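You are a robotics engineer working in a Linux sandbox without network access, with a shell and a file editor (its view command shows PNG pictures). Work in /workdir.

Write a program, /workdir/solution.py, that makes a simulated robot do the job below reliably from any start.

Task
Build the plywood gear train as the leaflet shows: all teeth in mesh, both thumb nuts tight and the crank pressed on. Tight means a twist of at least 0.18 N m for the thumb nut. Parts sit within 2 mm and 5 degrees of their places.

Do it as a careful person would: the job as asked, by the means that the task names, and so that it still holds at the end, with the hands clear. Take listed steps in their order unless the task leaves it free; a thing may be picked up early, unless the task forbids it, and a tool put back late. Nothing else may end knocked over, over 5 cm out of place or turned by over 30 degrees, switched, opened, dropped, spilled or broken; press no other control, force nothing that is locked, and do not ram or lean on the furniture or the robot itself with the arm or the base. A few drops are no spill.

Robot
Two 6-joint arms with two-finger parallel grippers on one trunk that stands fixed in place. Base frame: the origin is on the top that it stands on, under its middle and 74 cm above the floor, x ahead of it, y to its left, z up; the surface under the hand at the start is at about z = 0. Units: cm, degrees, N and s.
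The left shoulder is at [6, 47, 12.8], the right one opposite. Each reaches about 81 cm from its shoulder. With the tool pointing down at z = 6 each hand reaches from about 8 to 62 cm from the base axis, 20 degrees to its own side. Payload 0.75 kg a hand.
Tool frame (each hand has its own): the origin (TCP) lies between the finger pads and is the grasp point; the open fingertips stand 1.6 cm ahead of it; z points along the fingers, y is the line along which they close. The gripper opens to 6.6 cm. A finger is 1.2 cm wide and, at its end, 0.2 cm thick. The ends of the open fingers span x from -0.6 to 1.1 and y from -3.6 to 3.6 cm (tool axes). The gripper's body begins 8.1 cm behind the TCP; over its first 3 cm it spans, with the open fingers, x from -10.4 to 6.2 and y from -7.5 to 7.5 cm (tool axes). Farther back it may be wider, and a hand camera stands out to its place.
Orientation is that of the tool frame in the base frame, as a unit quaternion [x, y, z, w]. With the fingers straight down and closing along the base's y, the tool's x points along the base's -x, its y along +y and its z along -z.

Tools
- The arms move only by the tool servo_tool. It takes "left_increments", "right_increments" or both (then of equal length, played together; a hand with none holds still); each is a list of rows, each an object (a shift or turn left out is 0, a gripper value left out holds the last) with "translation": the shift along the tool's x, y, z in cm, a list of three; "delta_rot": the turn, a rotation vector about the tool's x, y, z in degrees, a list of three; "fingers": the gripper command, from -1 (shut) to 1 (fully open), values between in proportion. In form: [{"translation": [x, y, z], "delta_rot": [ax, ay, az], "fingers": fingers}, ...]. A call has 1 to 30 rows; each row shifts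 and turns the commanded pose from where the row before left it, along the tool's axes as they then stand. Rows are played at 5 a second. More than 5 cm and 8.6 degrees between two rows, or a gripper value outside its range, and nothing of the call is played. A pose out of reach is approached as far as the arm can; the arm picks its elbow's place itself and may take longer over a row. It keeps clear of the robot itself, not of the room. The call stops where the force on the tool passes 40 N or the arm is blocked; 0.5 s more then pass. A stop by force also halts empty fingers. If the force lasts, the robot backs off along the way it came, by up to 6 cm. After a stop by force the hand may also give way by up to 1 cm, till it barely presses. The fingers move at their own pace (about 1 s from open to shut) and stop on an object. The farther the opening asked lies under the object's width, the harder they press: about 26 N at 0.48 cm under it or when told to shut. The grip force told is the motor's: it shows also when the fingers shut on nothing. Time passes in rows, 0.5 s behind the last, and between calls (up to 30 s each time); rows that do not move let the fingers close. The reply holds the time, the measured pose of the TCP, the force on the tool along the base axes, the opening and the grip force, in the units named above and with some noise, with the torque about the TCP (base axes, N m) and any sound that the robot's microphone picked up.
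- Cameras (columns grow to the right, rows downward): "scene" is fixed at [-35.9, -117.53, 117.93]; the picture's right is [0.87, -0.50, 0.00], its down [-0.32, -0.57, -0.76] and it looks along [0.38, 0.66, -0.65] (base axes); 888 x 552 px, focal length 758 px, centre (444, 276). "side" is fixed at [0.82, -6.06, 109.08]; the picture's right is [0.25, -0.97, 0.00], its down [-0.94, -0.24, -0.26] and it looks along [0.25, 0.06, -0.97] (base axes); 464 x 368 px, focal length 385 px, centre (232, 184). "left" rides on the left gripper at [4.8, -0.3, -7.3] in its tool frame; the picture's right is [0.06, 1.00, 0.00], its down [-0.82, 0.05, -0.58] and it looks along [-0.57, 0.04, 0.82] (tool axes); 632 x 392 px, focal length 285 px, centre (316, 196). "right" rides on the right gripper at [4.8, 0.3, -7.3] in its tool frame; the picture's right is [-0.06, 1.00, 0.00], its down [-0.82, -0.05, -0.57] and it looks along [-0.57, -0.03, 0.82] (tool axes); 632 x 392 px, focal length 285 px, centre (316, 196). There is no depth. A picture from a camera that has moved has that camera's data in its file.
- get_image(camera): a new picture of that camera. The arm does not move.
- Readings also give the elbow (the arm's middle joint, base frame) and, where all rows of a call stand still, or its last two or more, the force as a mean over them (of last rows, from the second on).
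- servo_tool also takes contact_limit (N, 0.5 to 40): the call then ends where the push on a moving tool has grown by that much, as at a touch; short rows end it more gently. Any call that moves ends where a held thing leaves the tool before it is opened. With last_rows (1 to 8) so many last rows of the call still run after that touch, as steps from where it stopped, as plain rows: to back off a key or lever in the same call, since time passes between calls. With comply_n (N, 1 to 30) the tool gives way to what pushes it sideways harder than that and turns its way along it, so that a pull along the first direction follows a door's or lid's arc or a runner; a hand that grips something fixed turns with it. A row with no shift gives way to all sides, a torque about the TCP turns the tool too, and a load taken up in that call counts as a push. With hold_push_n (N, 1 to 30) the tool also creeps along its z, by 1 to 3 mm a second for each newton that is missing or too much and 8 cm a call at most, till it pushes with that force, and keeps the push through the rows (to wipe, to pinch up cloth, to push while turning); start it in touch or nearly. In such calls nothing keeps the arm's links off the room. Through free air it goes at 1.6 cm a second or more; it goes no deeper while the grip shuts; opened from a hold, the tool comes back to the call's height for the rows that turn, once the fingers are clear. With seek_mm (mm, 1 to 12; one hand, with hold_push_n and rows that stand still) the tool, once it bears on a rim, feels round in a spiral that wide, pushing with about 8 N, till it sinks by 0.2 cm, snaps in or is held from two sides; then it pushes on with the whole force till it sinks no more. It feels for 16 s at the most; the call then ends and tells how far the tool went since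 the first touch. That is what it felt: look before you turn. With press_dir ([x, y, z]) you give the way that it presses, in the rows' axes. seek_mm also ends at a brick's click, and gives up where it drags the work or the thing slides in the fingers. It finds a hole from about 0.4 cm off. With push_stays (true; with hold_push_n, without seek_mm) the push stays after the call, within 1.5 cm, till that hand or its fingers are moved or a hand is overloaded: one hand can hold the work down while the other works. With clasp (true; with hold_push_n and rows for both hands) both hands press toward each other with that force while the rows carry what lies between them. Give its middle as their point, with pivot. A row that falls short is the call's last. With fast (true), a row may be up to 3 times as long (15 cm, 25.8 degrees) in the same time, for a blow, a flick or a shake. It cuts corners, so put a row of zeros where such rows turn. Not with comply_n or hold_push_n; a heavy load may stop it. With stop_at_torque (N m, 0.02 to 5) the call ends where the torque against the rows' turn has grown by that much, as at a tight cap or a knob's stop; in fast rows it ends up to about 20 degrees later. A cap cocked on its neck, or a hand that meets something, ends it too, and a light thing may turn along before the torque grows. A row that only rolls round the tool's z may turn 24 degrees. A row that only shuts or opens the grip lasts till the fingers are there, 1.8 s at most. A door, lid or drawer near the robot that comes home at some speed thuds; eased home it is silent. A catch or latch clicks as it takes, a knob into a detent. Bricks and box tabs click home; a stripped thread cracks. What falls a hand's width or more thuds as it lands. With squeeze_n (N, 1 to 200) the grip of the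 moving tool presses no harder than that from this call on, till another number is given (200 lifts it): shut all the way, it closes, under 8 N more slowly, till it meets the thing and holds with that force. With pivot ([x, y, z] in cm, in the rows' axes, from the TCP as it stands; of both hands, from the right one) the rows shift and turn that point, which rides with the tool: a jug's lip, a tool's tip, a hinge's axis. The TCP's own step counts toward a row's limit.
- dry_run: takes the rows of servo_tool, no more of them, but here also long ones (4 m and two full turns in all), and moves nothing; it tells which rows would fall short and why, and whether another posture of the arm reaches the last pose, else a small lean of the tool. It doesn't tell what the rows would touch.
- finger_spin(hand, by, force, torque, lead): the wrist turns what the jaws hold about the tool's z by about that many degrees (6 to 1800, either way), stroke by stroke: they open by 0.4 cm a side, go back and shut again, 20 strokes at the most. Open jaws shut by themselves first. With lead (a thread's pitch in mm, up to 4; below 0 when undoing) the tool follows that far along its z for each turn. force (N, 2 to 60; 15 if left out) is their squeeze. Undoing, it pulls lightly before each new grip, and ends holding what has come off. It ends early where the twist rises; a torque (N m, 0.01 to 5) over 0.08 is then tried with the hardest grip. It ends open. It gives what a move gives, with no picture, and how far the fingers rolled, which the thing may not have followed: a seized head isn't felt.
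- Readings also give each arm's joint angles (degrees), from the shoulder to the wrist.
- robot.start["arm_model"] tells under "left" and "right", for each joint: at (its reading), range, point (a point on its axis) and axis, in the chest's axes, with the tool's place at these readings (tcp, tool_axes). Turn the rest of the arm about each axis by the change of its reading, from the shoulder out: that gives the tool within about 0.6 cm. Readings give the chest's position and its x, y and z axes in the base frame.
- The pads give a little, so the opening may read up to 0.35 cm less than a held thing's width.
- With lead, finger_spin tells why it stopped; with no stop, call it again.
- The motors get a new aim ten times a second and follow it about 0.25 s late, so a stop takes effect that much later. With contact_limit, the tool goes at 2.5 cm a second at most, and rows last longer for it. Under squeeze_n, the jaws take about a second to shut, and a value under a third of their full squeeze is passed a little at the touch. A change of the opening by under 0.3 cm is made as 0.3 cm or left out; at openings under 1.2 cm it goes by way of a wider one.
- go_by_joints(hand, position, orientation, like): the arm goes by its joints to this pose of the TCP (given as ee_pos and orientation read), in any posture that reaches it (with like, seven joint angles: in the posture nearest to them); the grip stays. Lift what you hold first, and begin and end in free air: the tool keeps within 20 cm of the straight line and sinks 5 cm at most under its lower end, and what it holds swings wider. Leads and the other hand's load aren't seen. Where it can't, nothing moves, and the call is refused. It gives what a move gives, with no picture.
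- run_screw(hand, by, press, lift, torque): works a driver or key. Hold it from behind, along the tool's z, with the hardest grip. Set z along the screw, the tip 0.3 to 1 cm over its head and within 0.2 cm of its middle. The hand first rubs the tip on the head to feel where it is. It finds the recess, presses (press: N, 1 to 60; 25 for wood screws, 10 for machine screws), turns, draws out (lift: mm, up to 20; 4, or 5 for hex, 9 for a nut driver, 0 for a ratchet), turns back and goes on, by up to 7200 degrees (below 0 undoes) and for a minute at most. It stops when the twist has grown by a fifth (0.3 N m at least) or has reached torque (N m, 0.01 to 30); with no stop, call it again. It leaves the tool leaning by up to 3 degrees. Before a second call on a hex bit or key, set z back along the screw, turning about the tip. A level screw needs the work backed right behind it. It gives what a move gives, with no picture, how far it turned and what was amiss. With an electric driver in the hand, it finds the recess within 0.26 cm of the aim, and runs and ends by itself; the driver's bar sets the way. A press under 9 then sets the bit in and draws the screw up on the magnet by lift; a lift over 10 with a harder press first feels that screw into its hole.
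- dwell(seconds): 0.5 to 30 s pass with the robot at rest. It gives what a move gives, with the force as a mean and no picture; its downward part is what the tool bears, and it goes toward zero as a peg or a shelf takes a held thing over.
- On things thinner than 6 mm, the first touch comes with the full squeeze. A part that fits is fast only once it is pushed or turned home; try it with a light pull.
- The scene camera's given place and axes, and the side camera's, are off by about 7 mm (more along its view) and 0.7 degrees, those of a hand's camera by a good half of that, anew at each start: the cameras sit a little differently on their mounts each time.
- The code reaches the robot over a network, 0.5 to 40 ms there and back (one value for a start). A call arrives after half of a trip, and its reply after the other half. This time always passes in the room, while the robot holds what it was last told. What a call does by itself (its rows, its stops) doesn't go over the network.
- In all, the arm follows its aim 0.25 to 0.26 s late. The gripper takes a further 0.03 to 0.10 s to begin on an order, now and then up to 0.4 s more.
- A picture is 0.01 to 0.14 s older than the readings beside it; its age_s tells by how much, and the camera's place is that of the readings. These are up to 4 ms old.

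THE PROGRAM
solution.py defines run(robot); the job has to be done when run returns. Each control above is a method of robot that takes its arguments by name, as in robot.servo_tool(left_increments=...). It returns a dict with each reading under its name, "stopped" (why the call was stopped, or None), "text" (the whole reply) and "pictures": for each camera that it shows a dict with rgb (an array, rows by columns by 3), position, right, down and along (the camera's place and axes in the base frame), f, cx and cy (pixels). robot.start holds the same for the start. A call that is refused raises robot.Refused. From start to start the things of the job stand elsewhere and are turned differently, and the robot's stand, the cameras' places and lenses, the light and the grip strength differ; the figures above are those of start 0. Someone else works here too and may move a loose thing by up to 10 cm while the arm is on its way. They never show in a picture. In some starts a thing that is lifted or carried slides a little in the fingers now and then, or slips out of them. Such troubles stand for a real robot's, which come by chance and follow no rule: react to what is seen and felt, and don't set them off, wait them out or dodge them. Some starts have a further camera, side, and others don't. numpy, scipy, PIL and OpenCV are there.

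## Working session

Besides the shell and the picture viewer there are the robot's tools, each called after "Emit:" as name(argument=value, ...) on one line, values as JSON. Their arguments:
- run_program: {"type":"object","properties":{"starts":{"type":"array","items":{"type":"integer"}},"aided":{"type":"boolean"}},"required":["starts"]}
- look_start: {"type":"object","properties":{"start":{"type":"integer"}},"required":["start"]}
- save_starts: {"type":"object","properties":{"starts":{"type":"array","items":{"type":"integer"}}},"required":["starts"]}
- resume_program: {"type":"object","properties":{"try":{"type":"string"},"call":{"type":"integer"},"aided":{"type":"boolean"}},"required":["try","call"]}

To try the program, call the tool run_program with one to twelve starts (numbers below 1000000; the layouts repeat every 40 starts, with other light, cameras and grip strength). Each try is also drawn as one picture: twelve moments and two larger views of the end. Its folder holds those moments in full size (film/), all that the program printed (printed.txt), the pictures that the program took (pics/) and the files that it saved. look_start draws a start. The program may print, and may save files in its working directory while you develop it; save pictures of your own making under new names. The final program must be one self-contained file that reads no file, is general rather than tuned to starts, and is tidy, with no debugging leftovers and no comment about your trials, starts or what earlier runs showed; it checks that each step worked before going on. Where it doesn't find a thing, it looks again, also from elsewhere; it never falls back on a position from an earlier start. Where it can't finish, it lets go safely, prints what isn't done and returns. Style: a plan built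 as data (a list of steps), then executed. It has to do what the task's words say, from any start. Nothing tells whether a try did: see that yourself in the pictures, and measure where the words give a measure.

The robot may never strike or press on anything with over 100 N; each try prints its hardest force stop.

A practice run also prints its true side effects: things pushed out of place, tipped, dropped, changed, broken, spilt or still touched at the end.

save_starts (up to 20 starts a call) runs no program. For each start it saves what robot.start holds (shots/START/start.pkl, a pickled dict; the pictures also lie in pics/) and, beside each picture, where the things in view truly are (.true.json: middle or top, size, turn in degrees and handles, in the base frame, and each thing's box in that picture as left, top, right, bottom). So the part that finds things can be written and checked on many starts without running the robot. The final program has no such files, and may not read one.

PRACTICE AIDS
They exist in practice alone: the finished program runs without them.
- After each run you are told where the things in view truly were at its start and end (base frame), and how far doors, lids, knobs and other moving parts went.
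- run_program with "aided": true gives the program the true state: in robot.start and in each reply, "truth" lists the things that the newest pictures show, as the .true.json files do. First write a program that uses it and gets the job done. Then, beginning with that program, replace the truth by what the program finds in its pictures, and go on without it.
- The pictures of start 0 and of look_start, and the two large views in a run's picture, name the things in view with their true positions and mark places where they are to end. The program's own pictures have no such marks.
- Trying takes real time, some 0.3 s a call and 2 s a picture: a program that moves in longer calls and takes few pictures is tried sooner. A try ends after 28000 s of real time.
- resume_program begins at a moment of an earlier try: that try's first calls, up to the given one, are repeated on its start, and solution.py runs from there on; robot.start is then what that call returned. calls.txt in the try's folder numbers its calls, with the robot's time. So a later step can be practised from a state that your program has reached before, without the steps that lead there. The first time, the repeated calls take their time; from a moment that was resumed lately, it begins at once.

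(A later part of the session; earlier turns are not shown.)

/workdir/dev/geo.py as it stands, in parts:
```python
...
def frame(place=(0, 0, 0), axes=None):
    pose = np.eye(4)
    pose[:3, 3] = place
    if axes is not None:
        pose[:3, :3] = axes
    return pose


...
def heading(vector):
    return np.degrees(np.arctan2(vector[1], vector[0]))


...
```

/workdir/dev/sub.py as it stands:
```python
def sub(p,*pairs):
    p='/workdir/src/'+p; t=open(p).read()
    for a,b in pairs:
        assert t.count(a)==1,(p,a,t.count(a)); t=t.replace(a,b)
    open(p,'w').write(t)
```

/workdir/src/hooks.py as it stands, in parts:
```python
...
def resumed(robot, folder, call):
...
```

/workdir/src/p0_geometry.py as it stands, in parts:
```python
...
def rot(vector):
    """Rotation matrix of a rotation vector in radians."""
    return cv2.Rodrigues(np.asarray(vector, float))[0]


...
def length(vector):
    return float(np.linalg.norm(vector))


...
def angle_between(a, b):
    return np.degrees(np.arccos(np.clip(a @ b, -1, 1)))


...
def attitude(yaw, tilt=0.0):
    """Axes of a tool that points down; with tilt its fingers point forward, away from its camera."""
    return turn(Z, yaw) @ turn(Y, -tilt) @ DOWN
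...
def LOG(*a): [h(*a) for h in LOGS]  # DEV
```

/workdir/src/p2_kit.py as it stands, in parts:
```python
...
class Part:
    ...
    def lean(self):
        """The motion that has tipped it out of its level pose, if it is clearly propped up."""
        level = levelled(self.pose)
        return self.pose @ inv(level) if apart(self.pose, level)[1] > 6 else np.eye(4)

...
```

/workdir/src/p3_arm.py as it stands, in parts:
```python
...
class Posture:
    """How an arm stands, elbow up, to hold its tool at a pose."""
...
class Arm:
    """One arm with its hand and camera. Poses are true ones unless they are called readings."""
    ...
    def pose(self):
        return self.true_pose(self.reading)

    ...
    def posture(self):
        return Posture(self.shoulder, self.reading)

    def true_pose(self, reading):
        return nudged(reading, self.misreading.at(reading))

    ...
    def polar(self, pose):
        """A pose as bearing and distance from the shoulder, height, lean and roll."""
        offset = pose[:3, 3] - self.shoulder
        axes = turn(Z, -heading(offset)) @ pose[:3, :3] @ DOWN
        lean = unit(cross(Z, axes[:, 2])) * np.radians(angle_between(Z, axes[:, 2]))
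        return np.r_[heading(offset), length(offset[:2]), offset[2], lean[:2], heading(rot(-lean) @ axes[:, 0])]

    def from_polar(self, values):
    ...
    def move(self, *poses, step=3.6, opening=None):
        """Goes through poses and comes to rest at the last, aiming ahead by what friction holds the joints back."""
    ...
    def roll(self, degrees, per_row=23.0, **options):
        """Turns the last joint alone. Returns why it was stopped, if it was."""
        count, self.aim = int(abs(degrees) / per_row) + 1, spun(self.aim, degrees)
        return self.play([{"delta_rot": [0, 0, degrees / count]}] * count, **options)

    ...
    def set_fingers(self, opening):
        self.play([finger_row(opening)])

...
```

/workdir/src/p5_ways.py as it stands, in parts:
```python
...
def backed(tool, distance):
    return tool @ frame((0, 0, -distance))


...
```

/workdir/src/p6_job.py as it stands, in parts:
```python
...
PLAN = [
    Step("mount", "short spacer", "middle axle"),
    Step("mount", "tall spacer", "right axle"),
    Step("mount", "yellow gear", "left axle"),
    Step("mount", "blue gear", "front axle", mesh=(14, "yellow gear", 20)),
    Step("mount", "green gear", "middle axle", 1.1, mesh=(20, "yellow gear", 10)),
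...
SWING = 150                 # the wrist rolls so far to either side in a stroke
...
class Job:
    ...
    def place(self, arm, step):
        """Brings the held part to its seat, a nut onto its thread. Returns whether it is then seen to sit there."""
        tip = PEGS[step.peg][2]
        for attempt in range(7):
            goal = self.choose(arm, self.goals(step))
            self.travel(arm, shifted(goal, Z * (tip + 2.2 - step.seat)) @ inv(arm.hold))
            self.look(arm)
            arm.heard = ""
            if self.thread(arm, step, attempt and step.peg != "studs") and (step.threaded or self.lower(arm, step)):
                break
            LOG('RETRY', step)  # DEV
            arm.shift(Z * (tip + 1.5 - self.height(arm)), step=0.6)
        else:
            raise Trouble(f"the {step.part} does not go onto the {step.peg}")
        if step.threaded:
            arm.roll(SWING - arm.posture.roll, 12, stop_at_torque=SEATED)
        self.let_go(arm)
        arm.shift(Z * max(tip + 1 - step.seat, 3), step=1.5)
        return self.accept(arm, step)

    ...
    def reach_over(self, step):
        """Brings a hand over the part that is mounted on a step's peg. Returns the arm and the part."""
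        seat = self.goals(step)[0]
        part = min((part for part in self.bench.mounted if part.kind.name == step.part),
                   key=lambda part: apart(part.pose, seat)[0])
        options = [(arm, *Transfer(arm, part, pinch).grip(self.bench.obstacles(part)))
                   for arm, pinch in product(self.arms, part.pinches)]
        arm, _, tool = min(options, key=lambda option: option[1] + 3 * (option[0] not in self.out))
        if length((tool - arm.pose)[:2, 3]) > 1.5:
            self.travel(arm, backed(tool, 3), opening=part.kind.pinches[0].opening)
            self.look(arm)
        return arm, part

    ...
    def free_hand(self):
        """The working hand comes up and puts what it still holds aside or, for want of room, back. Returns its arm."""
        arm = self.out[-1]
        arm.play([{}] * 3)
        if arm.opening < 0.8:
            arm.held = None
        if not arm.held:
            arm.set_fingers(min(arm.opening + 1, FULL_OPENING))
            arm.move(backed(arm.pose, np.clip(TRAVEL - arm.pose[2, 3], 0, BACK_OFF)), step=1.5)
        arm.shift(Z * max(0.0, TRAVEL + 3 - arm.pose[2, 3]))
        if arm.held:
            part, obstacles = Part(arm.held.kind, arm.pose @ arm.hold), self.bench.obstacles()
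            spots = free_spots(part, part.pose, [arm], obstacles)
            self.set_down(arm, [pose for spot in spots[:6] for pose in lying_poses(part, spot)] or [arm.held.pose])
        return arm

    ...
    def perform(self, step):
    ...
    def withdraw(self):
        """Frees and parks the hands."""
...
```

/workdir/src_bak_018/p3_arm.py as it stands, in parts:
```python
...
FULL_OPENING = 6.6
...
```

```bash
cd /workdir; cat src/p5_ways.py; sed -n 1,210p src/p2_kit.py
```

```text
from p4_bench import *

# ---------------------------------------------------------------- choosing grips and ways

TRAVEL = 9.3       # height that the hand and its load keep on their way
BACK_OFF = 6.0     # from so far behind its grip the hand looks at a part
TABLE = [block((-100, 200), (-200, 200), (-50, -0.1))]
TILTS = (0, 10, 20, 30, 40, 47, -12, -22, -30)
LEANS = {1: 0, 0: 19, -1: 100}  # by a part's stance: how far from upright it may be let go to come down better


def clearance(poses, points, obstacles):
    """For each pose of the tool, the least room between points that ride with it and the obstacles, up to 9 cm."""
    cloud = np.vstack([carry(pose, points) for pose in poses])
    low, high, room = cloud.min(0), cloud.max(0), np.full(len(cloud), 9.0)
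    for solid, pose in obstacles:
        if np.maximum(low - pose[:3, 3], pose[:3, 3] - high)[:2].max() < solid.radius + 9:
            room = np.minimum(room, solid.room(carry(inv(pose), cloud)))
    return room.reshape(len(poses), -1).min(1)


def raised(tool, points):
    """The tool's pose at the height for travelling."""
    return shifted(tool, Z * max(0.0, TRAVEL - carry(tool, points)[:, 2].min()))


def backed(tool, distance):
    return tool @ frame((0, 0, -distance))


def grips(part, pinch, tilt):
    """Poses of the tool that hold a part as it lies."""
    level = replace(part, pose=inv(part.lean) @ part.pose)
    place, (low, high) = carry(level.pose, pinch.at), pinch.heights
    base = part.lean @ frame((*place[:2], level.floor), turn(Z, heading(level.pose[:3, 0 if pinch.stance else 2])))
    low = low if part.floor > 0.85 else max(low, 0.12)
    depth, (cosine, sine, _) = min(0.65, (high - low) / 2), np.abs(radial(np.radians(tilt)))
    pad = np.array([pinch.across, 0, FINGERTIP[2] - depth])
    point = Z * (low + depth * cosine + 0.49 * sine)
    return [base @ frame(point - attitude(yaw, tilt) @ pad, attitude(yaw, tilt)) for yaw in pinch.yaws]


def cheapest(arm, tools, opening, obstacles, load=(), approach=(0,), margin=1.0, floor=0.0):
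    """The cost of the easiest of some poses of the tool, and its number; the cost is infinite if none will do."""
    hand, costs = hand_points(opening), np.full(len(tools), np.inf)
    points = np.vstack([hand, *load])
    for k, tool in enumerate(tools):
        posture = Posture(arm.shoulder, tool)
        if posture.possible(margin) and all(Posture(arm.shoulder, raised(backed(tool, back), points)).possible(margin)
                                            for back in {0, approach[-1]}):
            failures = sum(np.exp(-length(np.divide(apart(tool, other), (3, 40))) ** 2) for other in arm.shunned)
            costs[k] = ((posture.roll / 110) ** 2 + (posture.twist / 50) ** 2 + angle_between(tool[:3, 2], -Z) / 20
                        + max(0, posture.span - 52) / 5 + apart(tool, arm.reading)[1] / 150 + 3 * failures)
    chosen = np.flatnonzero(np.isfinite(costs))
    if len(chosen):
        poses = [backed(tools[k], back) for k in chosen for back in approach]
        room = clearance(poses, hand, obstacles + placed(TABLE, frame(floor * Z)) + BODY_ROOM)
        room = room.reshape(len(chosen), -1).min(1)
        costs[chosen] += np.where(room < 0.6 * margin - 0.3, np.inf, 6 * np.maximum(0, 1.2 - room))
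    return costs.min(), int(costs.argmin())


@dataclass
class Transfer:
    """How one arm brings a part to one of some goals."""
    arm: Arm
    part: Part
    pinch: Pinch
    tilt: float = 0.0
    cost: float = 0.0
    hold: np.ndarray = None
    goals: list = None
    goal: np.ndarray = None  # the easiest of them

    def grip(self, obstacles, margin=0.0):
        """The cost of the best grip on the part where it now lies, and that grip."""
        tools, floor = grips(self.part, self.pinch, self.tilt), min(self.part.floor, 0)
        cost, k = cheapest(self.arm, tools, self.pinch.opening, obstacles, (), (0, 3, BACK_OFF), margin, floor)
        return cost + self.pinch.cost, tools[k]


def transfers(arms, part, obstacles, tilts, margin=1.0):
    """The ways to take a part, the easiest first."""
    options = []
    for arm, pinch, tilt in product(arms, part.pinches, tilts):
        cost, tool = Transfer(arm, part, pinch, tilt).grip(obstacles, margin)
        if np.isfinite(cost):
            options.append(Transfer(arm, part, pinch, tilt, cost, part.hold_in(tool, pinch)))
    return sorted(options, key=lambda option: option.cost)


def best_transfer(options, goals, obstacles):
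    """The easiest of the ways to take a part that also gets it to a goal, or None."""
    best = None
    for option in options:
        if best and option.cost > best.cost:
            break
        tools, load = [goal @ inv(option.hold) for goal in goals], carry(option.hold, option.part.kind.points)
        cost, k = cheapest(option.arm, tools, option.pinch.opening, obstacles, [load])
        if option.cost + cost < (best.cost if best else np.inf):
            best = replace(option, cost=option.cost + cost, goals=goals, goal=goals[k])
    return best


def steep(options):
    """Of the ways to take a part, those from which the hand can turn it as far as it is to be righted."""
    return [option for option in options if angle_between(option.hold[:3, 2], -Z) < LEANS[option.pinch.stance] + 51]


def poses_at(spot, kind, attitudes, step):
    """Poses in which a part touches the table at a spot, facing this way or that."""
    return [frame(spot - Z * (kind.points @ axes[2]).min(), turn(Z, spin) @ axes)
            for spin in range(0, 360, step) for axes in attitudes]


def righted_poses(part, spot):
    """Poses in which a part may be let go at a spot to stand, or, if it is upside down, to stay on its side."""
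    lean = LEANS[stance(part.pose)]
    return poses_at(spot, part.kind, [turn(X, angle) for angle in {-lean, lean}], 15)


def lying_poses(part, spot):
    """Poses in which a part lies at a spot as it lies now."""
    return poses_at(spot, part.kind, [levelled(part.pose)[:3, :3]], 30)


def free_spots(part, goal, arms, obstacles):
    """Free places on the table, those first that suit the arm nearest to the part and the one nearest to its goal."""
    spots = np.array([(x, y, 0) for x in range(8, 58, 3) for y in range(-42, 43, 3)], float)
    room = clearance(list(map(frame, spots)), [0.1 * Z], obstacles) - part.kind.radius
    users = [min(arms, key=lambda arm: length(arm.shoulder - pose[:3, 3])) for pose in (part.pose, goal)]
    costs = np.linalg.norm(spots - goal[:3, 3], axis=1) / 8 - (0 if part.upright else room / 2)
    for arm in users:
        costs += np.maximum(0, np.abs(np.linalg.norm(spots - arm.shoulder, axis=1) - 40) - 8) ** 2 / 8
    return [spots[k] for k in np.argsort(costs) if room[k] > 2.5]


def plan_transfer(arms, part, goals, tilts, obstacles):
    """The next transfer of a part: to a goal, or to a free spot from which it gets there more easily. Or None."""
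    def onward(pose, allowed):
        moved = Part(part.kind, levelled(pose))
        return transfers(arms, replace(moved, pose=shifted(moved.pose, -Z * moved.floor)), obstacles, allowed)

    def righting(spot):
        """Transfers that leave the part standing at a spot, each with the cost of the whole way."""
        poses, found = righted_poses(part, spot), []
        for targets in [[pose] for pose in poses] if part.kind.period == 360 else [poses]:
            first = best_transfer(steep(options), targets, obstacles)
            second = first and best_transfer(onward(first.goal, tilts), goals, obstacles)
            if second or first and not part.upright:
                found.append((first.cost + (second.cost if second else 10), first))
        return found

    def relaying(spot):
        """Likewise, transfers that lay a fallen part where it can be righted."""
        found = []
        for pose in lying_poses(part, spot):
            first = best_transfer(options, [pose], obstacles)
            second = first and steep(onward(pose, (40, -30)))
            if second:
                found.append((first.cost + 2 * second[0].cost, first))
        return found

    options = transfers(arms, part, obstacles, TILTS) or transfers(arms, part, obstacles, TILTS, 0.2)
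    direct = best_transfer([option for option in options if part.upright and option.tilt in tilts], goals, obstacles)
    if direct and (direct.cost < 5 or part.kind.name == "bridge"):
        return direct
    spots = free_spots(part, goals[0], arms, obstacles)
    plans = [(direct.cost - 4, direct)] if direct else []
    plans += sum(islice(filter(None, map(righting, spots[:60] if part.upright else spots[:160:2])), 4), [])
    if not plans and not part.upright:
        plans = sum(islice(filter(None, map(relaying, spots[:120:3])), 5), [])
    return min(plans, key=lambda plan: plan[0])[1] if plans else None


def way_to(arm, goal, obstacles):
    """Poses that lead a hand and its load to a goal: up, across, and down."""
    points = np.vstack([hand_points(FULL_OPENING)] + ([carry(arm.hold, arm.held.kind.points)] if arm.held else []))
    tall = [(solid, pose) for solid, pose in obstacles + BODY_ROOM if solid.span[1] > 8]
    ends = [raised(pose, points) for pose in (arm.pose, goal)]
    enough, ways = min(2.5, clearance(ends, points, tall).min() - 0.2), []
    for pull, lift in ((0, 0), (0, 4), (6, 0), (6, 5), (12, 5), (-6, 5), (12, 12), (18, 8)):
        vias = [arm.from_polar(arm.polar(end) + (0, -pull, lift, 0, 0, 0)) for end in ends] if pull or lift else []
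        way = [ends[0], *vias, ends[1]]
        poses = [pose for start, end in zip(way, way[1:]) for pose in arm.route(start, end)]
        room = min(clearance(poses, points, tall).min(), enough)
        room -= 3 * (not all(Posture(arm.shoulder, pose).possible(0.3) for pose in poses[2:-2]))
        room -= max(0, TRAVEL - 0.8 - min(carry(pose, points)[:, 2].min() for pose in poses))
        ways.append((room, way))
        if room >= enough:
            break
    way = [arm.pose] + max(ways, key=lambda item: item[0])[1] + [goal]
    return [pose for before, pose in zip(way, way[1:-1]) if max(apart(before, pose)) > 0.3] + [goal]
from p1_vision import *

# ---------------------------------------------------------------- the kit

# The plate's frame lies on its top at the middle axle, x away from the robot. Pegs are (x, y, height of the tip).
PLATE_TOP = 1.8
AXLES = {"left axle": (0, 6.0, 5.1), "middle axle": (0, 0, 5.1), "right axle": (0, -5.6, 5.1),
         "front axle": (-5.889, 2.6, 2.6)}
STUDS = {"left stud": (0, 11.7, 5.75), "right stud": (0, -10.7, 5.75)}
PEGS = {**AXLES, **STUDS, "shaft": (-5.889, 2.6, 4.3), "studs": (0, 0.5, 5.9)}


def rod(radius, low, high, colour, **more):
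    return Lathe([(radius, low), (radius, high)], colour, **more)


def block(x_range, y_range, z_range, colour=None, **more):
    (near, far), (right, left) = x_range, y_range
    return Prism([(near, right), (far, right), (far, left), (near, left)], z_range, colour, None, **more)


def half_round(x, y, radius, facing):
    return list((x, y) + radius * radial(np.radians(facing + np.linspace(-90, 90, 7)))[:, :2])


def wheel(teeth, span, colour, crease, **more):
    flank = [(0.2 * teeth - 0.47, 0.30), (0.2 * teeth, 0.285), (0.2 * teeth + 0.38, 0.10)]
    tooth = [(radius, -half, 0) for radius, half in flank] + [(radius, half, 0) for radius, half in flank[::-1]]
    outline = [(turn(Z, 360 * k / teeth) @ corner)[:2] for k in range(teeth) for corner in tooth]
    return Prism(outline, span, colour, "burnt", crease=crease, **more)


def double_gear(colour):
    return [wheel(20, (0, 0.6), colour, colour), wheel(10, (0.6, 1.8), BRIGHTER, colour, bores=[(0, 0, 0.415)])]


def bridge_body():
    corners = [(0.3 * x, 11.5 * y) + 0.9 * radial(np.radians(start + np.linspace(0, 90, 5)))[:, :2]
               for x, y, start in ((1, 1, 0), (-1, 1, 90), (-1, -1, 180), (1, -1, 270))]
    rings = {"yellow": 5.5, "green": -0.5, "red": -6.1}
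    bores = [(0, 11.2, 0.32), (0, -11.2, 0.32)] + [(0, y, 0.42) for y in rings.values()]
    return [Prism(np.vstack(corners), (0, 0.6), "bridge", "burnt", bores=bores, crease="bridge"),
            *(rod(0.93, 0.6, 0.605, colour, at=(0, y)) for colour, y in rings.items())]


def nut_body():
    corners = 1.4 * radial(np.radians(np.arange(15, 360, 30)))[:, :2]
    return [Prism(corners, (0.4, 1.3), "brass", EITHER, bores=[(0, 0, 0.32)], spacing=0.17, crease=EITHER),
            rod(0.8, 0, 0.4, EITHER, bore=0.32)]


def crank_body():
    return [rod(1.2, 0, 1.2, "orange", bore=0.61),
            Prism([(0.9, 0.8), (0.9, -0.8), *half_round(2.7, 0, 0.8, 0)], (0, 0.6), EITHER, "burnt", spacing=0.15),
            rod(0.49, 0.6, 1.17, "knob", at=(2.7, 0)),
            Lathe([(0.49, 1.17), (0.8, 1.7), (0.8, 2.77), (0.6, 2.98)], "knob", at=(2.7, 0))]


PLATE = [block((-10.2, 5.19), (-13, 14), (-PLATE_TOP, 0), "plate", rounding=0.2),
         *(Lathe([(0.4, 0), (0.4, tip - 0.32), (0.2, tip)], "wood", at=(x, y)) for x, y, tip in AXLES.values()),
         *(rod(0.29, 0, tip, EITHER, at=(x, y)) for x, y, tip in STUDS.values())]
PLATE_TABS = [block((-4, -1), (-15.8, 16.8), (-PLATE_TOP, -1))]
BRIDGE_REST = [block((-1.5, 1.5), span, (-1.4, top)) for span, top in
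               (((-7.5, 7.5), -0.9), ((-7.5, -5.5), 0), ((5.5, 7.5), 0))]
LEAFLET = [block((0.45 * height, 20), (-22, 22), (0, height + 3)) for height in range(0, 27, 3)]
UPRIGHT = np.eye(4)
FULL_OPENING = 6.6


@dataclass
class Pinch:
    """A way to hold a part."""
    width: float          # between the pads
    heights: tuple        # the lowest and the highest at which they hold it, above what it lies on
    yaws: tuple = tuple(range(0, 360, 15))  # ways the hand may face that hold it alike, from its x or its fallen bore
    at: tuple = (0, 0, 0)                   # the middle of the grip, in the part's frame
    stance: int = 1                         # in which the part is taken so
    across: float = 0.28                    # the middle of the grip along the tool's x
    flips: bool = False                     # whether the part's lower end becomes its top
    cost: float = 0                         # by how much it is worse than the best way

    @property
    def opening(self):
        """With which the hand comes and goes."""
        return min(self.width + 1.5, FULL_OPENING)


@dataclass(eq=False)
class Kind:
    """A kind of part. Its frame lies on its underside, in its bore."""
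    name: str
    body: list
    marks: list                # (colour, point); the first is the middle of the patch by which it is found
    patch: float               # area of that patch, cm2
    pinches: list
    period: float = 0          # turn after which it looks the same; 0 if it is round
    rests: tuple = (UPRIGHT,)  # ways it may lie on a level top
    spills: tuple = ()         # further ways in which it may come to rest after a fall
    reversible: bool = False   # whether its two ends are alike
    bores: tuple = ((0, 0, 0),)  # that go onto the pegs first

    @property
    def radius(self):
        return max(solid.radius + length(solid.pose[:2, 3]) for solid in self.body)

    @property
    def height(self):
        return max(solid.span[1] for solid in self.body)

    @property
    def end_for_end(self):
        return frame(self.height * Z, turn(Y, 180))

    @cached_property
    def points(self):
        return np.vstack([carry(solid.pose, solid.points[::1 + len(solid.points) // 40] + height * Z)
                          for solid in self.body for height in solid.span])


def disc_marks(colour, radius):
    return [(colour, (0, 0, 0.8))] + [(name, distance * out + 0.5 * Z) for out in radial(np.arange(16) * np.pi / 8)
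                                      for name, distance in ((colour, radius), ("table", radius + 1.3))]


def on_its_side(radius, roll=0):
    return frame((0, 0, radius), turn(X, 90) @ turn(Z, roll))


def fallen(width, low, yaws, at, flips=False):
    """Pinches for a part that lies on its side."""
    return [Pinch(width, (low, low + 1.8), (yaw,), at, stance=0, flips=flips) for yaw in yaws]


def tube_kind(name, height, bore, colour, patch, lowest):
    middle, end = Z * height / 2, Z * min(0.8, 0.35 * height)
    pinches = [Pinch(2.0, (lowest, height)), *fallen(height, 0.25, (90, 270), middle),
               *fallen(2.0, 0.25, (0, 180), 2 * middle - end), *fallen(2.0, 0.25, (0, 180), end, flips=True)]
    return Kind(name, [rod(1.0, 0, height, colour, bore=bore, top=BRIGHTER)], [(colour, middle)], patch, pinches,
                spills=(on_its_side(1),), reversible=True)


BY_TEETH, BY_HUB = Pinch(4.55, (0.85, 1.8), tuple(range(0, 360, 36))), Pinch(2.2, (0.85, 1.8))
BY_FLATS = Pinch(2.75, (0.3, 1.3), tuple(range(0, 360, 30)), across=0)  # a nut has to lie on the wrist's axis
KINDS = {kind.name: kind for kind in (
    tube_kind("short spacer", 1.1, 0.416, "brown", 3.2, 0.25),
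    tube_kind("tall spacer", 2.2, 0.416, "brown", 4.2, 0.7),
    tube_kind("pillar", 4.1, 0.33, "black", 6.0, 2.95),
    Kind("yellow gear", double_gear("yellow"), disc_marks("yellow", 3.4), 42, [BY_TEETH], 36),
    Kind("green gear", double_gear("green"), disc_marks("green", 3.4), 42, [BY_TEETH], 36),
    Kind("red gear", [wheel(18, (0, 0.6), "red", "red"), rod(1.1, 0.6, 1.8, None, bore=0.415)],
         disc_marks("red", 3.0), 38, [BY_HUB], 20),
    Kind("blue gear", [wheel(14, (0, 0.6), "blue", "blue"), rod(1.1, 0.6, 3.05, None),
                       Lathe([(0.61, 3.05), (0.61, 3.97), (0.43, 4.3)], EITHER)],
         disc_marks("blue", 2.2), 22, [replace(BY_HUB, heights=(1.3, 2.8))], 360 / 14),
    Kind("bridge", bridge_body(), [("green", (0, -0.5, 0.6)), ("yellow", (0.65, 5.5, 0.6)), ("red", (0.65, -6.1, 0.6)),
                                   ("bridge", (0, 9, 0.6)), ("bridge", (0, -9, 0.6))], 2.0,
         [Pinch(2.4, (-0.35, 0.6), (yaw,), (0, y, 0), cost=abs(y) / 3)
          for yaw in (90, 270) for y in (0, -2.8, 2.8, -9.3, 9.3)],
         360, (frame((0, 0, 1.4)),), (frame((0, 0, 0.7)), UPRIGHT), bores=((0, 11.2, 0), (0, -11.2, 0))),
    Kind("thumb nut", nut_body(), [("brass", (0, 0, 0.9))], 6.0,
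         [BY_FLATS, replace(BY_FLATS, heights=(0.12, 0.9), stance=-1, across=0.28),
          *fallen(2.75, 0.55, (0, 180), (0, 0, 0.9))],
         30, spills=(on_its_side(1.35), frame((0, 0, 1.3), turn(X, 180)))),
    Kind("crank", crank_body(), [("orange", (0, 0, 0.6)), ("orange", (-0.8, 0, 0.6)), ("burnt", (1.9, 0, 0.2)),
                                 ("burnt", (3.1, 0, 0.2)), ("knob", (2.7, 0, 2.7)), ("knob", (2.7, 0, 1.9))], 3.5,
         [*(Pinch(2.4, (0.2, 1.2), (yaw + skew,), cost=abs(skew) / 6) for yaw in (0, 180) for skew in (0, -18, 18)),
          *fallen(4.7, 0.2, (0, 180), (1.15, 0, 1.05)), *fallen(1.2, 0.2, (90, 270), (0, 0, 0.6)),
          *(Pinch(4.7, (2.25, 3), (yaw,), (1.15, 0, 0), stance=-1) for yaw in (90, 270))],
         360, (on_its_side(1.2, -8), on_its_side(1.2, 188), UPRIGHT), (frame((0, 0, 1.62), turn(Y, 208)),)),
)}


@dataclass(eq=False)
class Part:
    kind: Kind
    pose: np.ndarray
    trust: float = 0.0

    @property
    def solids(self):
        return placed(self.kind.body, self.pose)

    @property
    def upright(self):
        return stance(self.pose) == 1

    @property
    def lean(self):
        """The motion that has tipped it out of its level pose, if it is clearly propped up."""
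        level = levelled(self.pose)
        return self.pose @ inv(level) if apart(self.pose, level)[1] > 6 else np.eye(4)

    @property
    def floor(self):
        """The height of what it lies on."""
        return carry(self.lean @ levelled(self.pose), self.kind.points)[:, 2].min()

    @property
    def pinches(self):
        return [pinch for pinch in self.kind.pinches if pinch.stance == stance(self.pose)]

    def lies_like(self, other):
        return apart(self.pose, other.pose)[0] < 2 and angle_between(self.pose[:3, 2], other.pose[:3, 2]) < 30

    def hold_in(self, tool, pinch):
        """Its pose in a hand that takes it. Upside down, it counts as having its x along the fingers' closing line."""
        hold = inv(tool) @ self.lean @ levelled(self.pose)
        hold = shifted(hold, -Y * carry(hold, pinch.at)[1]) @ (self.kind.end_for_end if pinch.flips else UPRIGHT)
        spins = np.arange(0, 180, self.kind.period) if pinch.stance < 0 else (0,)
        return max((spun(hold, spin) for spin in spins), key=lambda other: abs(other[1, 0]))
```

```bash
cd /workdir; cat dev/g.py; ls runs/048_start34 runs/044_start201 runs/037_start45 2>&1 | head -40; for r in 043 044 048; do python dev/g.py $r 'RETRY' | cut -c1-100; done
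```

```text
"""g.py RUN [from to] [regex] : capped view of dbg.txt"""
import sys,re,glob
a=sys.argv[1:]; lo,hi=(int(a[1]),int(a[2])) if len(a)>2 and a[1].isdigit() else (0,9999)
pat=a[-1] if len(a)>1 and not a[-1].isdigit() else '.'
for d in sorted(glob.glob(f'/workdir/runs/{a[0]}*' if '_' not in a[0] else f'/workdir/runs/{a[0]}')):
    out=[]
    for l in open(d+'/dbg.txt'):
        m=re.match(r'\[(\d+) ',l)
        if m and lo<=int(m[1])<=hi and re.search(pat,l) and not re.search("'taken'|'stops so far|STATE" if pat!='STATE' else "xxxx",l):
            l=re.sub(r'^\[(\d+) \d+s\] +',r'\1 ',l.rstrip()); l=re.sub(r' \(the readings.*|; the commanded.*|servo_tool stopped in ','',l); l=re.sub(r' +',' ',l).replace('[ ','[').replace(' ]',']')
            out.append(re.sub(r'(?<![\d])0\.','.',l)[:130])
    print('==',d.split('/')[-1]); print('\n'.join(out[:60]))
runs/037_start45:
calls.txt
dbg.txt
film.png
log.pkl
ov.pkl
printed.txt
solution.py
states.pkl

runs/044_start201:
calls.txt
dbg.txt
film.png
log.pkl
ov.pkl
printed.txt
solution.py
states.pkl

runs/048_start34:
calls.txt
dbg.txt
film
film.png
log.pkl
ov.pkl
pics
printed.txt
solution.py
states.pkl
== 043_start100

== 043_start106

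== 043_start127
222 RETRY mount the bridge on the studs
232 RETRY mount the bridge on the studs
== 043_start128
154 RETRY mount the red gear on the right axle
== 043_start147
134 RETRY mount the green gear on the middle axle
== 043_start151
264 RETRY mount the bridge on the studs
== 043_start167
142 RETRY mount the green gear on the middle axle
== 043_start168

== 043_start182

== 043_start184
38 RETRY mount the short spacer on the middle axle
== 043_start47
60 RETRY mount the tall spacer on the right axle
237 RETRY mount the bridge on the studs
== 043_start58

== 044_start168

== 044_start201
39 RETRY mount the short spacer on the middle axle
== 044_start202
68 RETRY mount the tall spacer on the right axle
== 044_start203
249 RETRY mount the bridge on the studs
258 RETRY mount the bridge on the studs
== 044_start204

== 044_start205

== 044_start206

== 044_start209
66 RETRY mount the tall spacer on the right axle
== 044_start210
116 RETRY mount the blue gear on the front axle
== 044_start211

== 044_start212
222 RETRY mount the bridge on the studs
== 044_start213
40 RETRY mount the short spacer on the middle axle
457 RETRY mount the crank on the shaft
== 048_start117

== 048_start120

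== 048_start143
487 RETRY mount the crank on the shaft
== 048_start151
39 RETRY mount the short spacer on the middle axle
290 RETRY mount the bridge on the studs
== 048_start166

== 048_start175
237 RETRY mount the bridge on the studs
248 RETRY mount the bridge on the studs
377 RETRY mount the thumb nut on the right stud
== 048_start179

== 048_start183
240 RETRY mount the bridge on the studs
252 RETRY mount the bridge on the studs
== 048_start188
232 RETRY mount the bridge on the studs
241 RETRY mount the bridge on the studs
250 RETRY mount the bridge on the studs
== 048_start218

== 048_start224

== 048_start34
241 RETRY mount the bridge on the studs
290 RETRY mount the thumb nut on the left stud
302 RETRY mount the thumb nut on the left stud
313 RETRY mount the thumb nut on the left stud
```

```bash
cd /workdir; cat dev/sub.py; cat src/build.py; cat src/hooks.py; cd src; python - <<'E'
import pickle,sys
from p3_arm import *
for side,s in (('left',1),('right',-1)):
    class A: pass
    a=A(); a.shoulder=np.array([6,47*s,12.8])
    for yaw in (0,60,120,-100):
      for tilt in (0,40):
        p=frame((30,12*s,10),attitude(yaw,tilt))
        P=Posture(a.shoulder,p)
        print(side,yaw,tilt,round(Arm.polar(a,p)[5]),round(P.roll),round(P.twist))
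E
```

```text
def sub(p,*pairs):
    p='/workdir/src/'+p; t=open(p).read()
    for a,b in pairs:
        assert t.count(a)==1,(p,a,t.count(a)); t=t.replace(a,b)
    open(p,'w').write(t)
import sys,re
args=sys.argv[1:]; final='final' in args
files=[a for a in args if a.endswith('.py')]
import glob,os
os.chdir('/workdir/src')
base=sorted(f for f in glob.glob('p[0-8]_*.py'))
out=[]
for f in base+files+([] if final else ['hooks.py']):
    t=open(f).read()
    t=re.sub(r'^from p\d_\w+ import \*\n\n?','',t,flags=re.M)
    if final: t=''.join(l for l in t.splitlines(True) if '# DEV' not in l)
    out.append(t.strip('\n'))
open('/workdir/solution.py','w').write('\n\n\n'.join(out)+'\n')
print(sum(t.count('\n') for t in out),'lines')
# DEV hooks
import pickle as _pickle, time as _time, traceback as _tb
_plain_run = run
class _Logged:
    def __init__(s, robot):
        s.r, s.start, s.Refused, s.log = robot, robot.start, robot.Refused, [('start', {}, _strip(robot.start))]
        s.t, s.ov, s.lines = 0, {}, []
    def __getattr__(s, name):
        def call(**kw):
            try: reply = getattr(s.r, name)(**kw)
            except s.r.Refused as e:
                s.log.append((name, kw, {'refused': str(e)})); LOG('REFUSED', name, e); raise
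            s.log.append((name, kw, _strip(reply))); s.t = reply.get('time_s', s.t)
            odd = {k: v for k, v in reply.items() if not k.startswith(('left', 'right', 'chest', 'text', 'pict', 'stopp', 'time', 'truth', 'taken', 'stops so', 'the '))}
            odd.pop('taken', 0); odd.pop('stops so far', 0)
            if odd: LOG('HEARD', odd)
            if 'out of reach' in reply['text']: LOG('REACH', reply['text'].split('out of reach')[1][38:130])
            if reply.get('stopped'): LOG('STOPPED', name, reply['stopped'])
            return reply
        return call
def _strip(reply):
    return {k: ({c: {a: b for a, b in p.items() if a != 'rgb'} for c, p in v.items()} if k == 'pictures' else v) for k, v in reply.items()}
def _log(*a):
    _ROBOT.lines.append(f'[{len(_ROBOT.log) - 1} {_ROBOT.t:.0f}s] ' + ' '.join(str(x) for x in a))
def _mark(tag, view, fit, kind):
    if tag not in ('sight', 'plate0') and hasattr(fit, 'debug'):
        _ROBOT.ov.setdefault(len(_ROBOT.log) - 1, []).append((tag, np.float32(fit.debug[0]), fit.debug[1]))
def run(robot):
    global _ROBOT
    np.set_printoptions(precision=2, suppress=True, linewidth=200)
    _ROBOT = _Logged(robot); LOGS[:] = [_log]; HOOK[:] = [_mark]
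    try: _plain_run(_ROBOT)
    except Exception: LOG(_tb.format_exc()); print(_tb.format_exc()[-400:])
    finally:
        print(sum('TROUBLE' in l for l in _ROBOT.lines), 'troubles')
        LOG('END cpu', round(_time.process_time()))
        _pickle.dump(_ROBOT.log, open('log.pkl', 'wb')); _pickle.dump(_ROBOT.ov, open('ov.pkl', 'wb'))
        open('dbg.txt', 'w').write('\n'.join(_ROBOT.lines) + '\n')
_states = {}
def _dump(job, label):
    P = lambda p: (p.kind.name, p.pose, p.trust)
    b = job.bench
    _states[len(_ROBOT.log) - 1 + _BASE[0]] = _pickle.dumps(dict(label=label, stirred=[k.name for k in b.stirred], plate=b.plate, leaflet=b.leaflet, rest=b.rest, loose=[P(p) for p in b.loose], noted=[P(p) for p in b.noted if p not in b.loose], mounted=[P(p) for p in b.mounted],
        out=[a.side for a in job.out], arms=[dict(mis=dict(a.misreading.__dict__), mount=a.mount, white=a.white, aim=a.aim, hold=a.hold, held=a.held and P(a.held)) for a in job.arms]))
    _pickle.dump(_states, open('states.pkl', 'wb')); LOG('STATE', len(_ROBOT.log) - 1 + _BASE[0], label)
_BASE = [0]
def _wrap(name):
    plain = getattr(Job, name)
    def method(job, *a):
        if job.bench.plate is not None: _dump(job, f'{name} {a[-1]}')
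        return plain(job, *a)
    setattr(Job, name, method)
for _n in ('mount', 'place', 'tighten', 'press'):
    if hasattr(Job, _n): _wrap(_n)
def resumed(robot, folder, call):
    s = _pickle.loads(_pickle.load(open(f'/workdir/runs/{folder}/states.pkl', 'rb'))[call]); _BASE[0] = call
    robot.start = {**robot.dwell(seconds=0.5), 'pictures': _pickle.load(open('/workdir/shots/0/start.pkl', 'rb'))['pictures']}
    job = Job(robot); b = job.bench; P = lambda p: Part(KINDS[p[0]], *p[1:])
    b.plate, b.leaflet, b.rest, b.loose, b.mounted = s['plate'], s['leaflet'], s['rest'], [P(p) for p in s['loose']], [P(p) for p in s['mounted']]
    b.noted = b.loose + [P(p) for p in s.get('noted', [])]
    b.stirred = {KINDS[n] for n in s.get('stirred', [])}
    job.out = [a for a in job.arms if a.side in s['out']]
    for a, d in zip(job.arms, s['arms']):
        a.misreading.__dict__.update(d['mis']); a.mount, a.white, a.aim, a.hold, a.held = d['mount'], d['white'], d['aim'], d['hold'], d['held'] and P(d['held'])
    return job
left 0 0 56 -56 0
left 0 40 56 -100 48
left 60 0 116 -116 0
left 60 40 116 -132 30
left 120 0 176 -176 0
left 120 40 176 -176 3
left -100 0 -44 44 0
left -100 40 -44 93 50
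right 0 0 -56 56 0
right 0 40 -56 100 48
right 60 0 4 -4 0
right 60 40 4 -21 16
right 120 0 64 -64 0
right 120 40 64 -105 46
right -100 0 -156 156 0
right -100 40 -156 159 14
```

```bash
cd /workdir/dev; python - <<'E'
from sub import sub
sub('p3_arm.py',
("""        return np.r_[heading(offset), length(offset[:2]), offset[2], lean[:2], heading(rot(-lean) @ axes[:, 0])]
""","""        roll = heading(rot(-lean) @ axes[:, 0])
        roll -= 360 * round((roll + Posture(self.shoulder, pose).roll) / 360)  # the way round that the wrist takes
        return np.r_[heading(offset), length(offset[:2]), offset[2], lean[:2], roll]
"""),
("""    def true_pose(self, reading):""","""    @property
    def leaning(self):
        return angle_between(self.pose[:3, 2], -Z) > 6

    def true_pose(self, reading):"""))
sub('p6_job.py',
("""        if step.threaded:
            arm.roll(""","""        if step.threaded and not arm.leaning:
            arm.roll("""),
("""        if length((tool - arm.pose)[:2, 3]) > 1.5:
""","""        if length((tool - arm.pose)[:2, 3]) > 1.5 or arm.leaning:
"""),
("""            arm.set_fingers(min(arm.opening + 1, FULL_OPENING))
            arm.move(backed(""","""            arm.set_fingers(min(arm.opening + 1, FULL_OPENING))
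            arm.roll(np.clip(arm.posture.roll, -SWING, SWING) - arm.posture.roll)
            arm.move(backed("""))
E
cd ..; grep -n "def sway\|def wobble" -r src | head; python dev/g.py 048_start34 270 330 STATE; cat src/x_nut.py; cat src/x_drop.py; cat src/x_quit.py
```

```text
== 048_start34
278 STATE 278 place mount the thumb nut on the left stud
326 STATE 326 tighten tighten the thumb nut on the left stud
PLAN[:] = PLAN[6:11]
PLAN[:] = [PLAN[k] for k in (0, 1, 2, 3, 4, 5, 6, 9, 13)]
PLAN[7] = replace(PLAN[7], peg='right stud')
_take, _perform, _todo = Job.take, Job.perform, [0]
def _perform2(self, step):
    _todo[0] = 1
    try: _perform(self, step)
    except Trouble as t:
        LOG('GAVE UP', step, t); print('gave up', step, t)
        self.free_hand(); self.bench.mounted.append(Part(KINDS[step.part], self.goals(step)[0]))
def _take2(self, transfer):
    ok = _take(self, transfer)
    if ok and _todo[0]:
        _todo[0] = 0; arm = transfer.arm; rng = np.random.default_rng(int(abs(arm.reading[0, 3]) * 1000))
        flat = 'gear' in transfer.part.kind.name
        for _ in range(50):
            lean = rng.uniform(-30, 30) if flat else rng.choice([-1, 1]) * rng.uniform(15, 40)
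            T = shifted(arm.pose, np.r_[rng.normal(0, 0.7, 2), rng.uniform(4, 8)]) @ frame(axes=turn(Y, lean))
            if np.isfinite(cheapest(arm, [T], 4, self.bench.obstacles())[0]): break
        else: T = shifted(arm.pose, 5 * Z)
        arm.move(shifted(arm.pose, 3 * Z), T); LOG('DROP', transfer.part.kind.name, round(lean), T[:3, 3])
        arm.set_fingers(arm.opening + 1); arm.set_fingers(0)
        raise Trouble('dropped')
    return ok
Job.take, Job.perform = _take2, _perform2
def _place(self, arm, step):
    self.travel(arm, shifted(arm.pose, 8 * Z)); raise RuntimeError('test')
Job.place = _place
_sd = Job.set_down
def _set_down(self, arm, goals):
    if arm.side == 'left' and self.bench.plate[1, 3] > 0: raise Trouble('no')
    _sd(self, arm, goals)
Job.set_down = _set_down
```

```bash
cd /workdir; cat src/x_end.py src/x_plan.py src/x_crank.py; cat > src/x_res.py <<'E'
def run(robot):
    job = resumed(robot, '048_start34', 326)
    try:
        for step in PLAN[10:]:
            job.perform(step)
    except Exception as trouble:
        LOG(__import__('traceback').format_exc()); print('stopped', trouble)
    job.withdraw()
E
python src/build.py x_res.py; sed -n 322,330p runs/048_start34/calls.txt | cut -c1-150
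```

```text
PLAN[:] = [Step("mount", "blue gear", "front axle"), *PLAN[6:]]
PLAN[:] = PLAN[6:11]
PLAN[:] = [Step("blue gear", "front axle"), PLAN[-1]]
NEEDED.update({n: 0 for n in ()})
2003 lines
322 369.6 s get_image
323 370.7 s servo_tool
324 371.7 s servo_tool
325 373.0 s servo_tool
326 373.0 s get_image
327 374.1 s servo_tool
328 374.8 s servo_tool
329 377.7 s servo_tool
330 377.7 s get_image
```

Emit:
resume_program(try="048_start34", call=326)

```text
start 34: the program ran to its end; ended at 741 s after 211 calls; force stops 0; side effects: none; picture: runs/049_start34/film.png
truly, at the start (base frame, cm): short spacer middle [12.9, 18.4, 0.6], turned -155.0 degrees; tall spacer middle [17.5, 33.9, 1.1], turned -5.0 degrees; black pillar middle [17.3, -16.9, 2.1], turned -71.0 degrees; black pillar middle [47.3, -5.9, 2.1], turned -107.0 degrees; blue gear middle [10.5, 27.4, 2.2], turned 110.0 degrees; yellow gear middle [30.4, 24.7, 0.9], turned -86.0 degrees; green gear middle [43.5, 27.8, 0.9], turned 126.0 degrees; red gear middle [19.4, -35.6, 0.9], turned -105.0 degrees; gear bridge middle [40.1, -11.8, 1.7], turned -95.0 degrees; thumb nut middle [25.8, -19.7, 0.7], turned -143.0 degrees; thumb nut middle [2.2, -31.5, 0.7], turned -34.0 degrees; orange crank middle [46.5, -20.9, 1.0], turned -166.0 degrees; bridge rest middle [40.1, -11.8, 0.7], turned -95.0 degrees; leaflet middle [62.9, -1.8, 13.3], turned -96.0 degrees
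truly, at the end (base frame, cm): short spacer middle [30.0, -0.5, 2.4], turned -155.0 degrees; tall spacer middle [30.0, -6.1, 2.9], turned 126.0 degrees; black pillar middle [30.0, -11.2, 3.9], turned -59.0 degrees; black pillar middle [30.1, 11.2, 3.9], turned -60.0 degrees; blue gear middle [24.1, 2.1, 4.0], turned 101.0 degrees; yellow gear middle [30.0, 5.5, 2.7], turned -120.0 degrees; green gear middle [30.0, -0.5, 3.8], turned 132.0 degrees; red gear middle [30.0, -6.1, 4.9], turned -103.0 degrees; gear bridge middle [30.0, 0.0, 6.2], turned -90.0 degrees; thumb nut middle [30.0, 11.2, 7.2], turned 175.0 degrees; thumb nut middle [30.0, -11.2, 7.2], turned -52.0 degrees; orange crank middle [24.1, 0.9, 6.3], turned -92.0 degrees; bridge rest middle [40.2, -11.8, 0.7], turned -95.0 degrees
0 troubles
```

```bash
cd /workdir; python dev/g.py 049_start34 'TROUBLE|REACH|RETRY|twisted|press|stroke|HEARD'
```

```text
== 049_start34
11 stroke 1.11 .1 .11 150 2.7 33.1 False
16 stroke 1.07 .16 .1 149 2.66 32.9 False
23 stroke .77 .09 .09 149 2.66 33.1 False
28 stroke .74 .15 .05 150 2.7 32.9 False
34 stroke .71 .16 .08 149 2.62 33.3 False
39 stroke .71 .12 .08 150 2.62 32.9 False
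44 stroke .68 .17 .1 149 2.7 33.4 False
50 stroke .51 -.25 .09 -126 2.66 33.0 True
59 twisted .33 .08982601565859072
109 stroke 1.05 .12 .07 149 2.7 32.9 False
115 stroke .86 .1 .1 150 2.66 33.1 False
120 stroke .83 .13 .11 149 2.66 32.3 False
126 stroke .83 .16 .11 149 2.7 33.0 False
132 stroke .77 .12 .1 149 2.66 33.1 False
139 stroke .79 .13 .09 150 2.7 32.5 False
146 stroke .58 -.29 .1 86 2.66 32.9 True
155 twisted .31 .09850453468817888
202 press 15 [-.05 .02 1.28] [1.2 3.9 17.7] 1.6
203 HEARD {'heard': 'snap'}
203 press 22 [-.12 .02 1.18] [1.1 . 24.7] 1.6 snap
```

View /workdir/runs/049_start34/film.png

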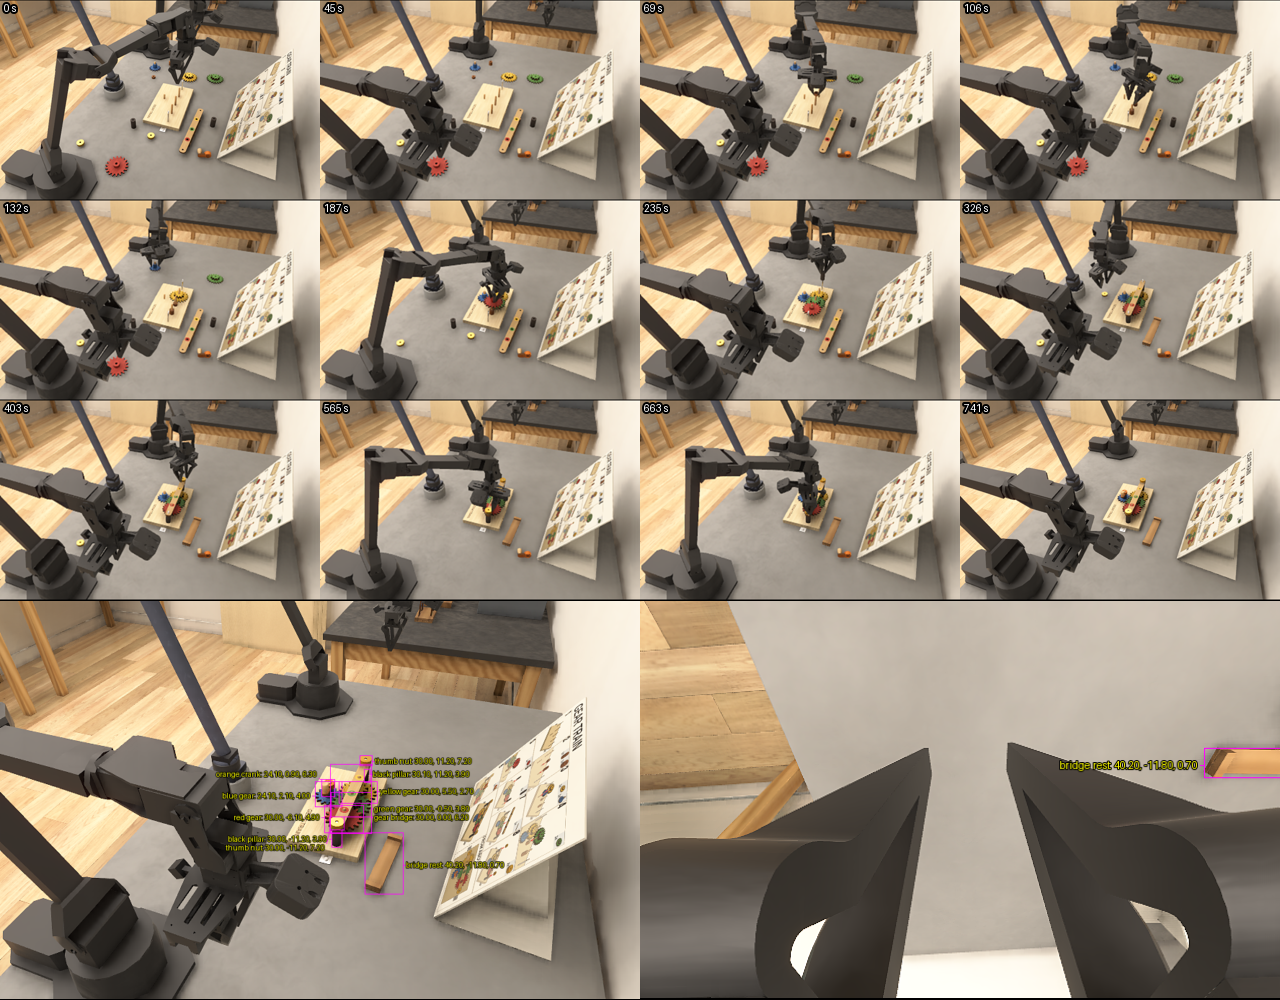

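```bash
cd /workdir; python dev/g.py 048_start151 28 82 '.' | cut -c1-120; python dev/g.py 048_start143 424 446 '.' | cut -c1-120
```

```text
== 048_start151
28 closed 1.85 2.0
31 hold 59 .8 [.05 . .3 .21 1.7 -.72]
33 hold 57 .77 [-.01 . .02 .1 .22 -.36]
33 settle .436 [.32 -.22 .66 -.33 .26 .]
34 settle .495 [.41 -.13 .57 -.79 -.39 .18]
35 settle .22 [.18 -.05 .26 -.46 -.26 .38]
36 settle .035 [-.01 .04 .01 -.26 -.01 -.1]
37 sink .59 [-.06 .05] [-5.6 13.1 5.2]
38 sink .58 [.09 -.24] [-.8 3.1 9.2]
39 hold 55 .74 [.04 -. -.04 .07 2.48 -.25]
39 level 1.7 5.2
39 RETRY mount the short spacer on the middle axle
42 hold 63 .85 [.01 -.01 .01 .18 1.12 -.71]
44 hold 66 .9 [.01 -.01 -.02 .1 .26 -.43]
44 settle .179 [-.11 -.13 .18 .73 .47 .]
45 settle .121 [-.11 -.04 .01 -.08 -.03 -.35]
46 settle .043 [-.01 .04 .04 -.06 .22 .01]
47 sink .46 [.17 -.05] [.7 -2.6 3.2]
48 sink .31 [.29 -.17] [1.4 .6 7.5]
49 sink .26 [.29 -.19] [1.5 -3. 11.2]
50 hold 66 .9 [-.01 -. .01 .08 .28 -.33]
50 level .8 4.86
51 STOPPED row 10 (left hand): it sank and bears again, or is held from two sides
51 seek -5.41 [1.58 .26]
52 hold 66 .92 [-.01 . -.13 -.02 -.62 .07]
52 level .5 -.19
54 sink -.34 [.51 .42] [10. -11.4 -2.]
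57 inspect 12 .19 [.01 -.02 .86 .01 .05 .]
57 TROUBLE the short spacer is not to be seen on the middle axle
62 locate 316 .91 [.72 .34 .18 .11 .2 3.21] []
62 inspect 5 .08 [.05 .02 .95 -.07 .15 -.01]
64 locate 537 .96 [-.1 -. -.18 -.01 -.15 -.01] []
64 transfer short spacer 1 [36.6 -4.5 1.8] right 0 2.0 4.0 True
67 locate 238 .95 [-.02 -.03 -. -.03 -.14 -.32] []
67 refit 1 52 .93 [.01 .01 -.05 .11 .03 .] [36.6 -4.52 1.73]
69 locate 130 .98 [.02 .03 -.01 -.02 -.19 -.29] []
69 refit 1 15 .79 [-. -. .02 -.08 -.07 -.01] [36.6 -4.52 1.76]
69 TROUBLE the short spacer is no longer where it was
74 locate 309 .94 [.02 -.01 .03 .01 -.02 .03] []
74 inspect 2 .03 [.01 .03 1.29 -.07 .02 .]
76 locate 536 .97 [-.07 .02 -.02 -.04 -.09 -.3] []
78 locate 622 .95 [-.03 -.08 -.02 .13 -.06 .41] []
78 transfer short spacer 1 [36.6 -4.5 1.7] right 0 2.0 8.4 True
80 locate 467 .93 [.1 .09 .05 .11 .39 -.25] []
80 refit 1 88 .92 [.02 -.05 .11 .02 -.03 -.] [36.58 -4.53 1.78]
82 locate 201 .88 [-.01 -.01 -.04 -.12 .08 -.41] []
82 refit 1 91 .94 [-.01 . -. .01 -.04 -.] [36.57 -4.52 1.77]
82 settle .292 [-.24 .08 -.22 .13 .2 .2]
== 048_start143
424 twist .29 -150.3 2.69
425 twist .26 -146.4 2.69
426 twist .29 -142.3 2.67
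426 twisted .24 .08915501901256652
429 locate 516 .8 [-. .02 -. -.1 .07 .17] [-.12 .34 .32 -1.91]
429 inspect 79 .82 [.06 .03 .11 -.19 .15 16.16]
429 transfer crank 0 [12.9 5.7 1.1] right 0 4.7 2.4 False
431 locate 307 .78 [-.01 -. .05 -.22 -.06 -.13] [.31]
431 refit 0 148 .86 [. .07 .16 -.3 .33 -.65] [12.89 5.8 1.25]
433 refit 0 159 .94 [.11 -.01 -.04 -.38 -.01 -.32] [13. 5.79 1.21]
433 settle .21 [-.06 -.17 -.16 -.29 -.09 .14]
434 settle .132 [-.04 -.08 -.16 .07 -.05 .14]
435 closed 1.62 4.7
436 TROUBLE the hand did not get hold of the crank
442 locate 487 .8 [.13 .03 -.03 -.38 -.06 .37] [.34 -.32 -.28]
442 transfer crank 0 [11.6 8.5 1.] left 0 1.2 1.0 False
445 refit 0 110 .8 [-.05 -.15 .1 .48 -.35 .59] [11.58 8.34 1.14]
```

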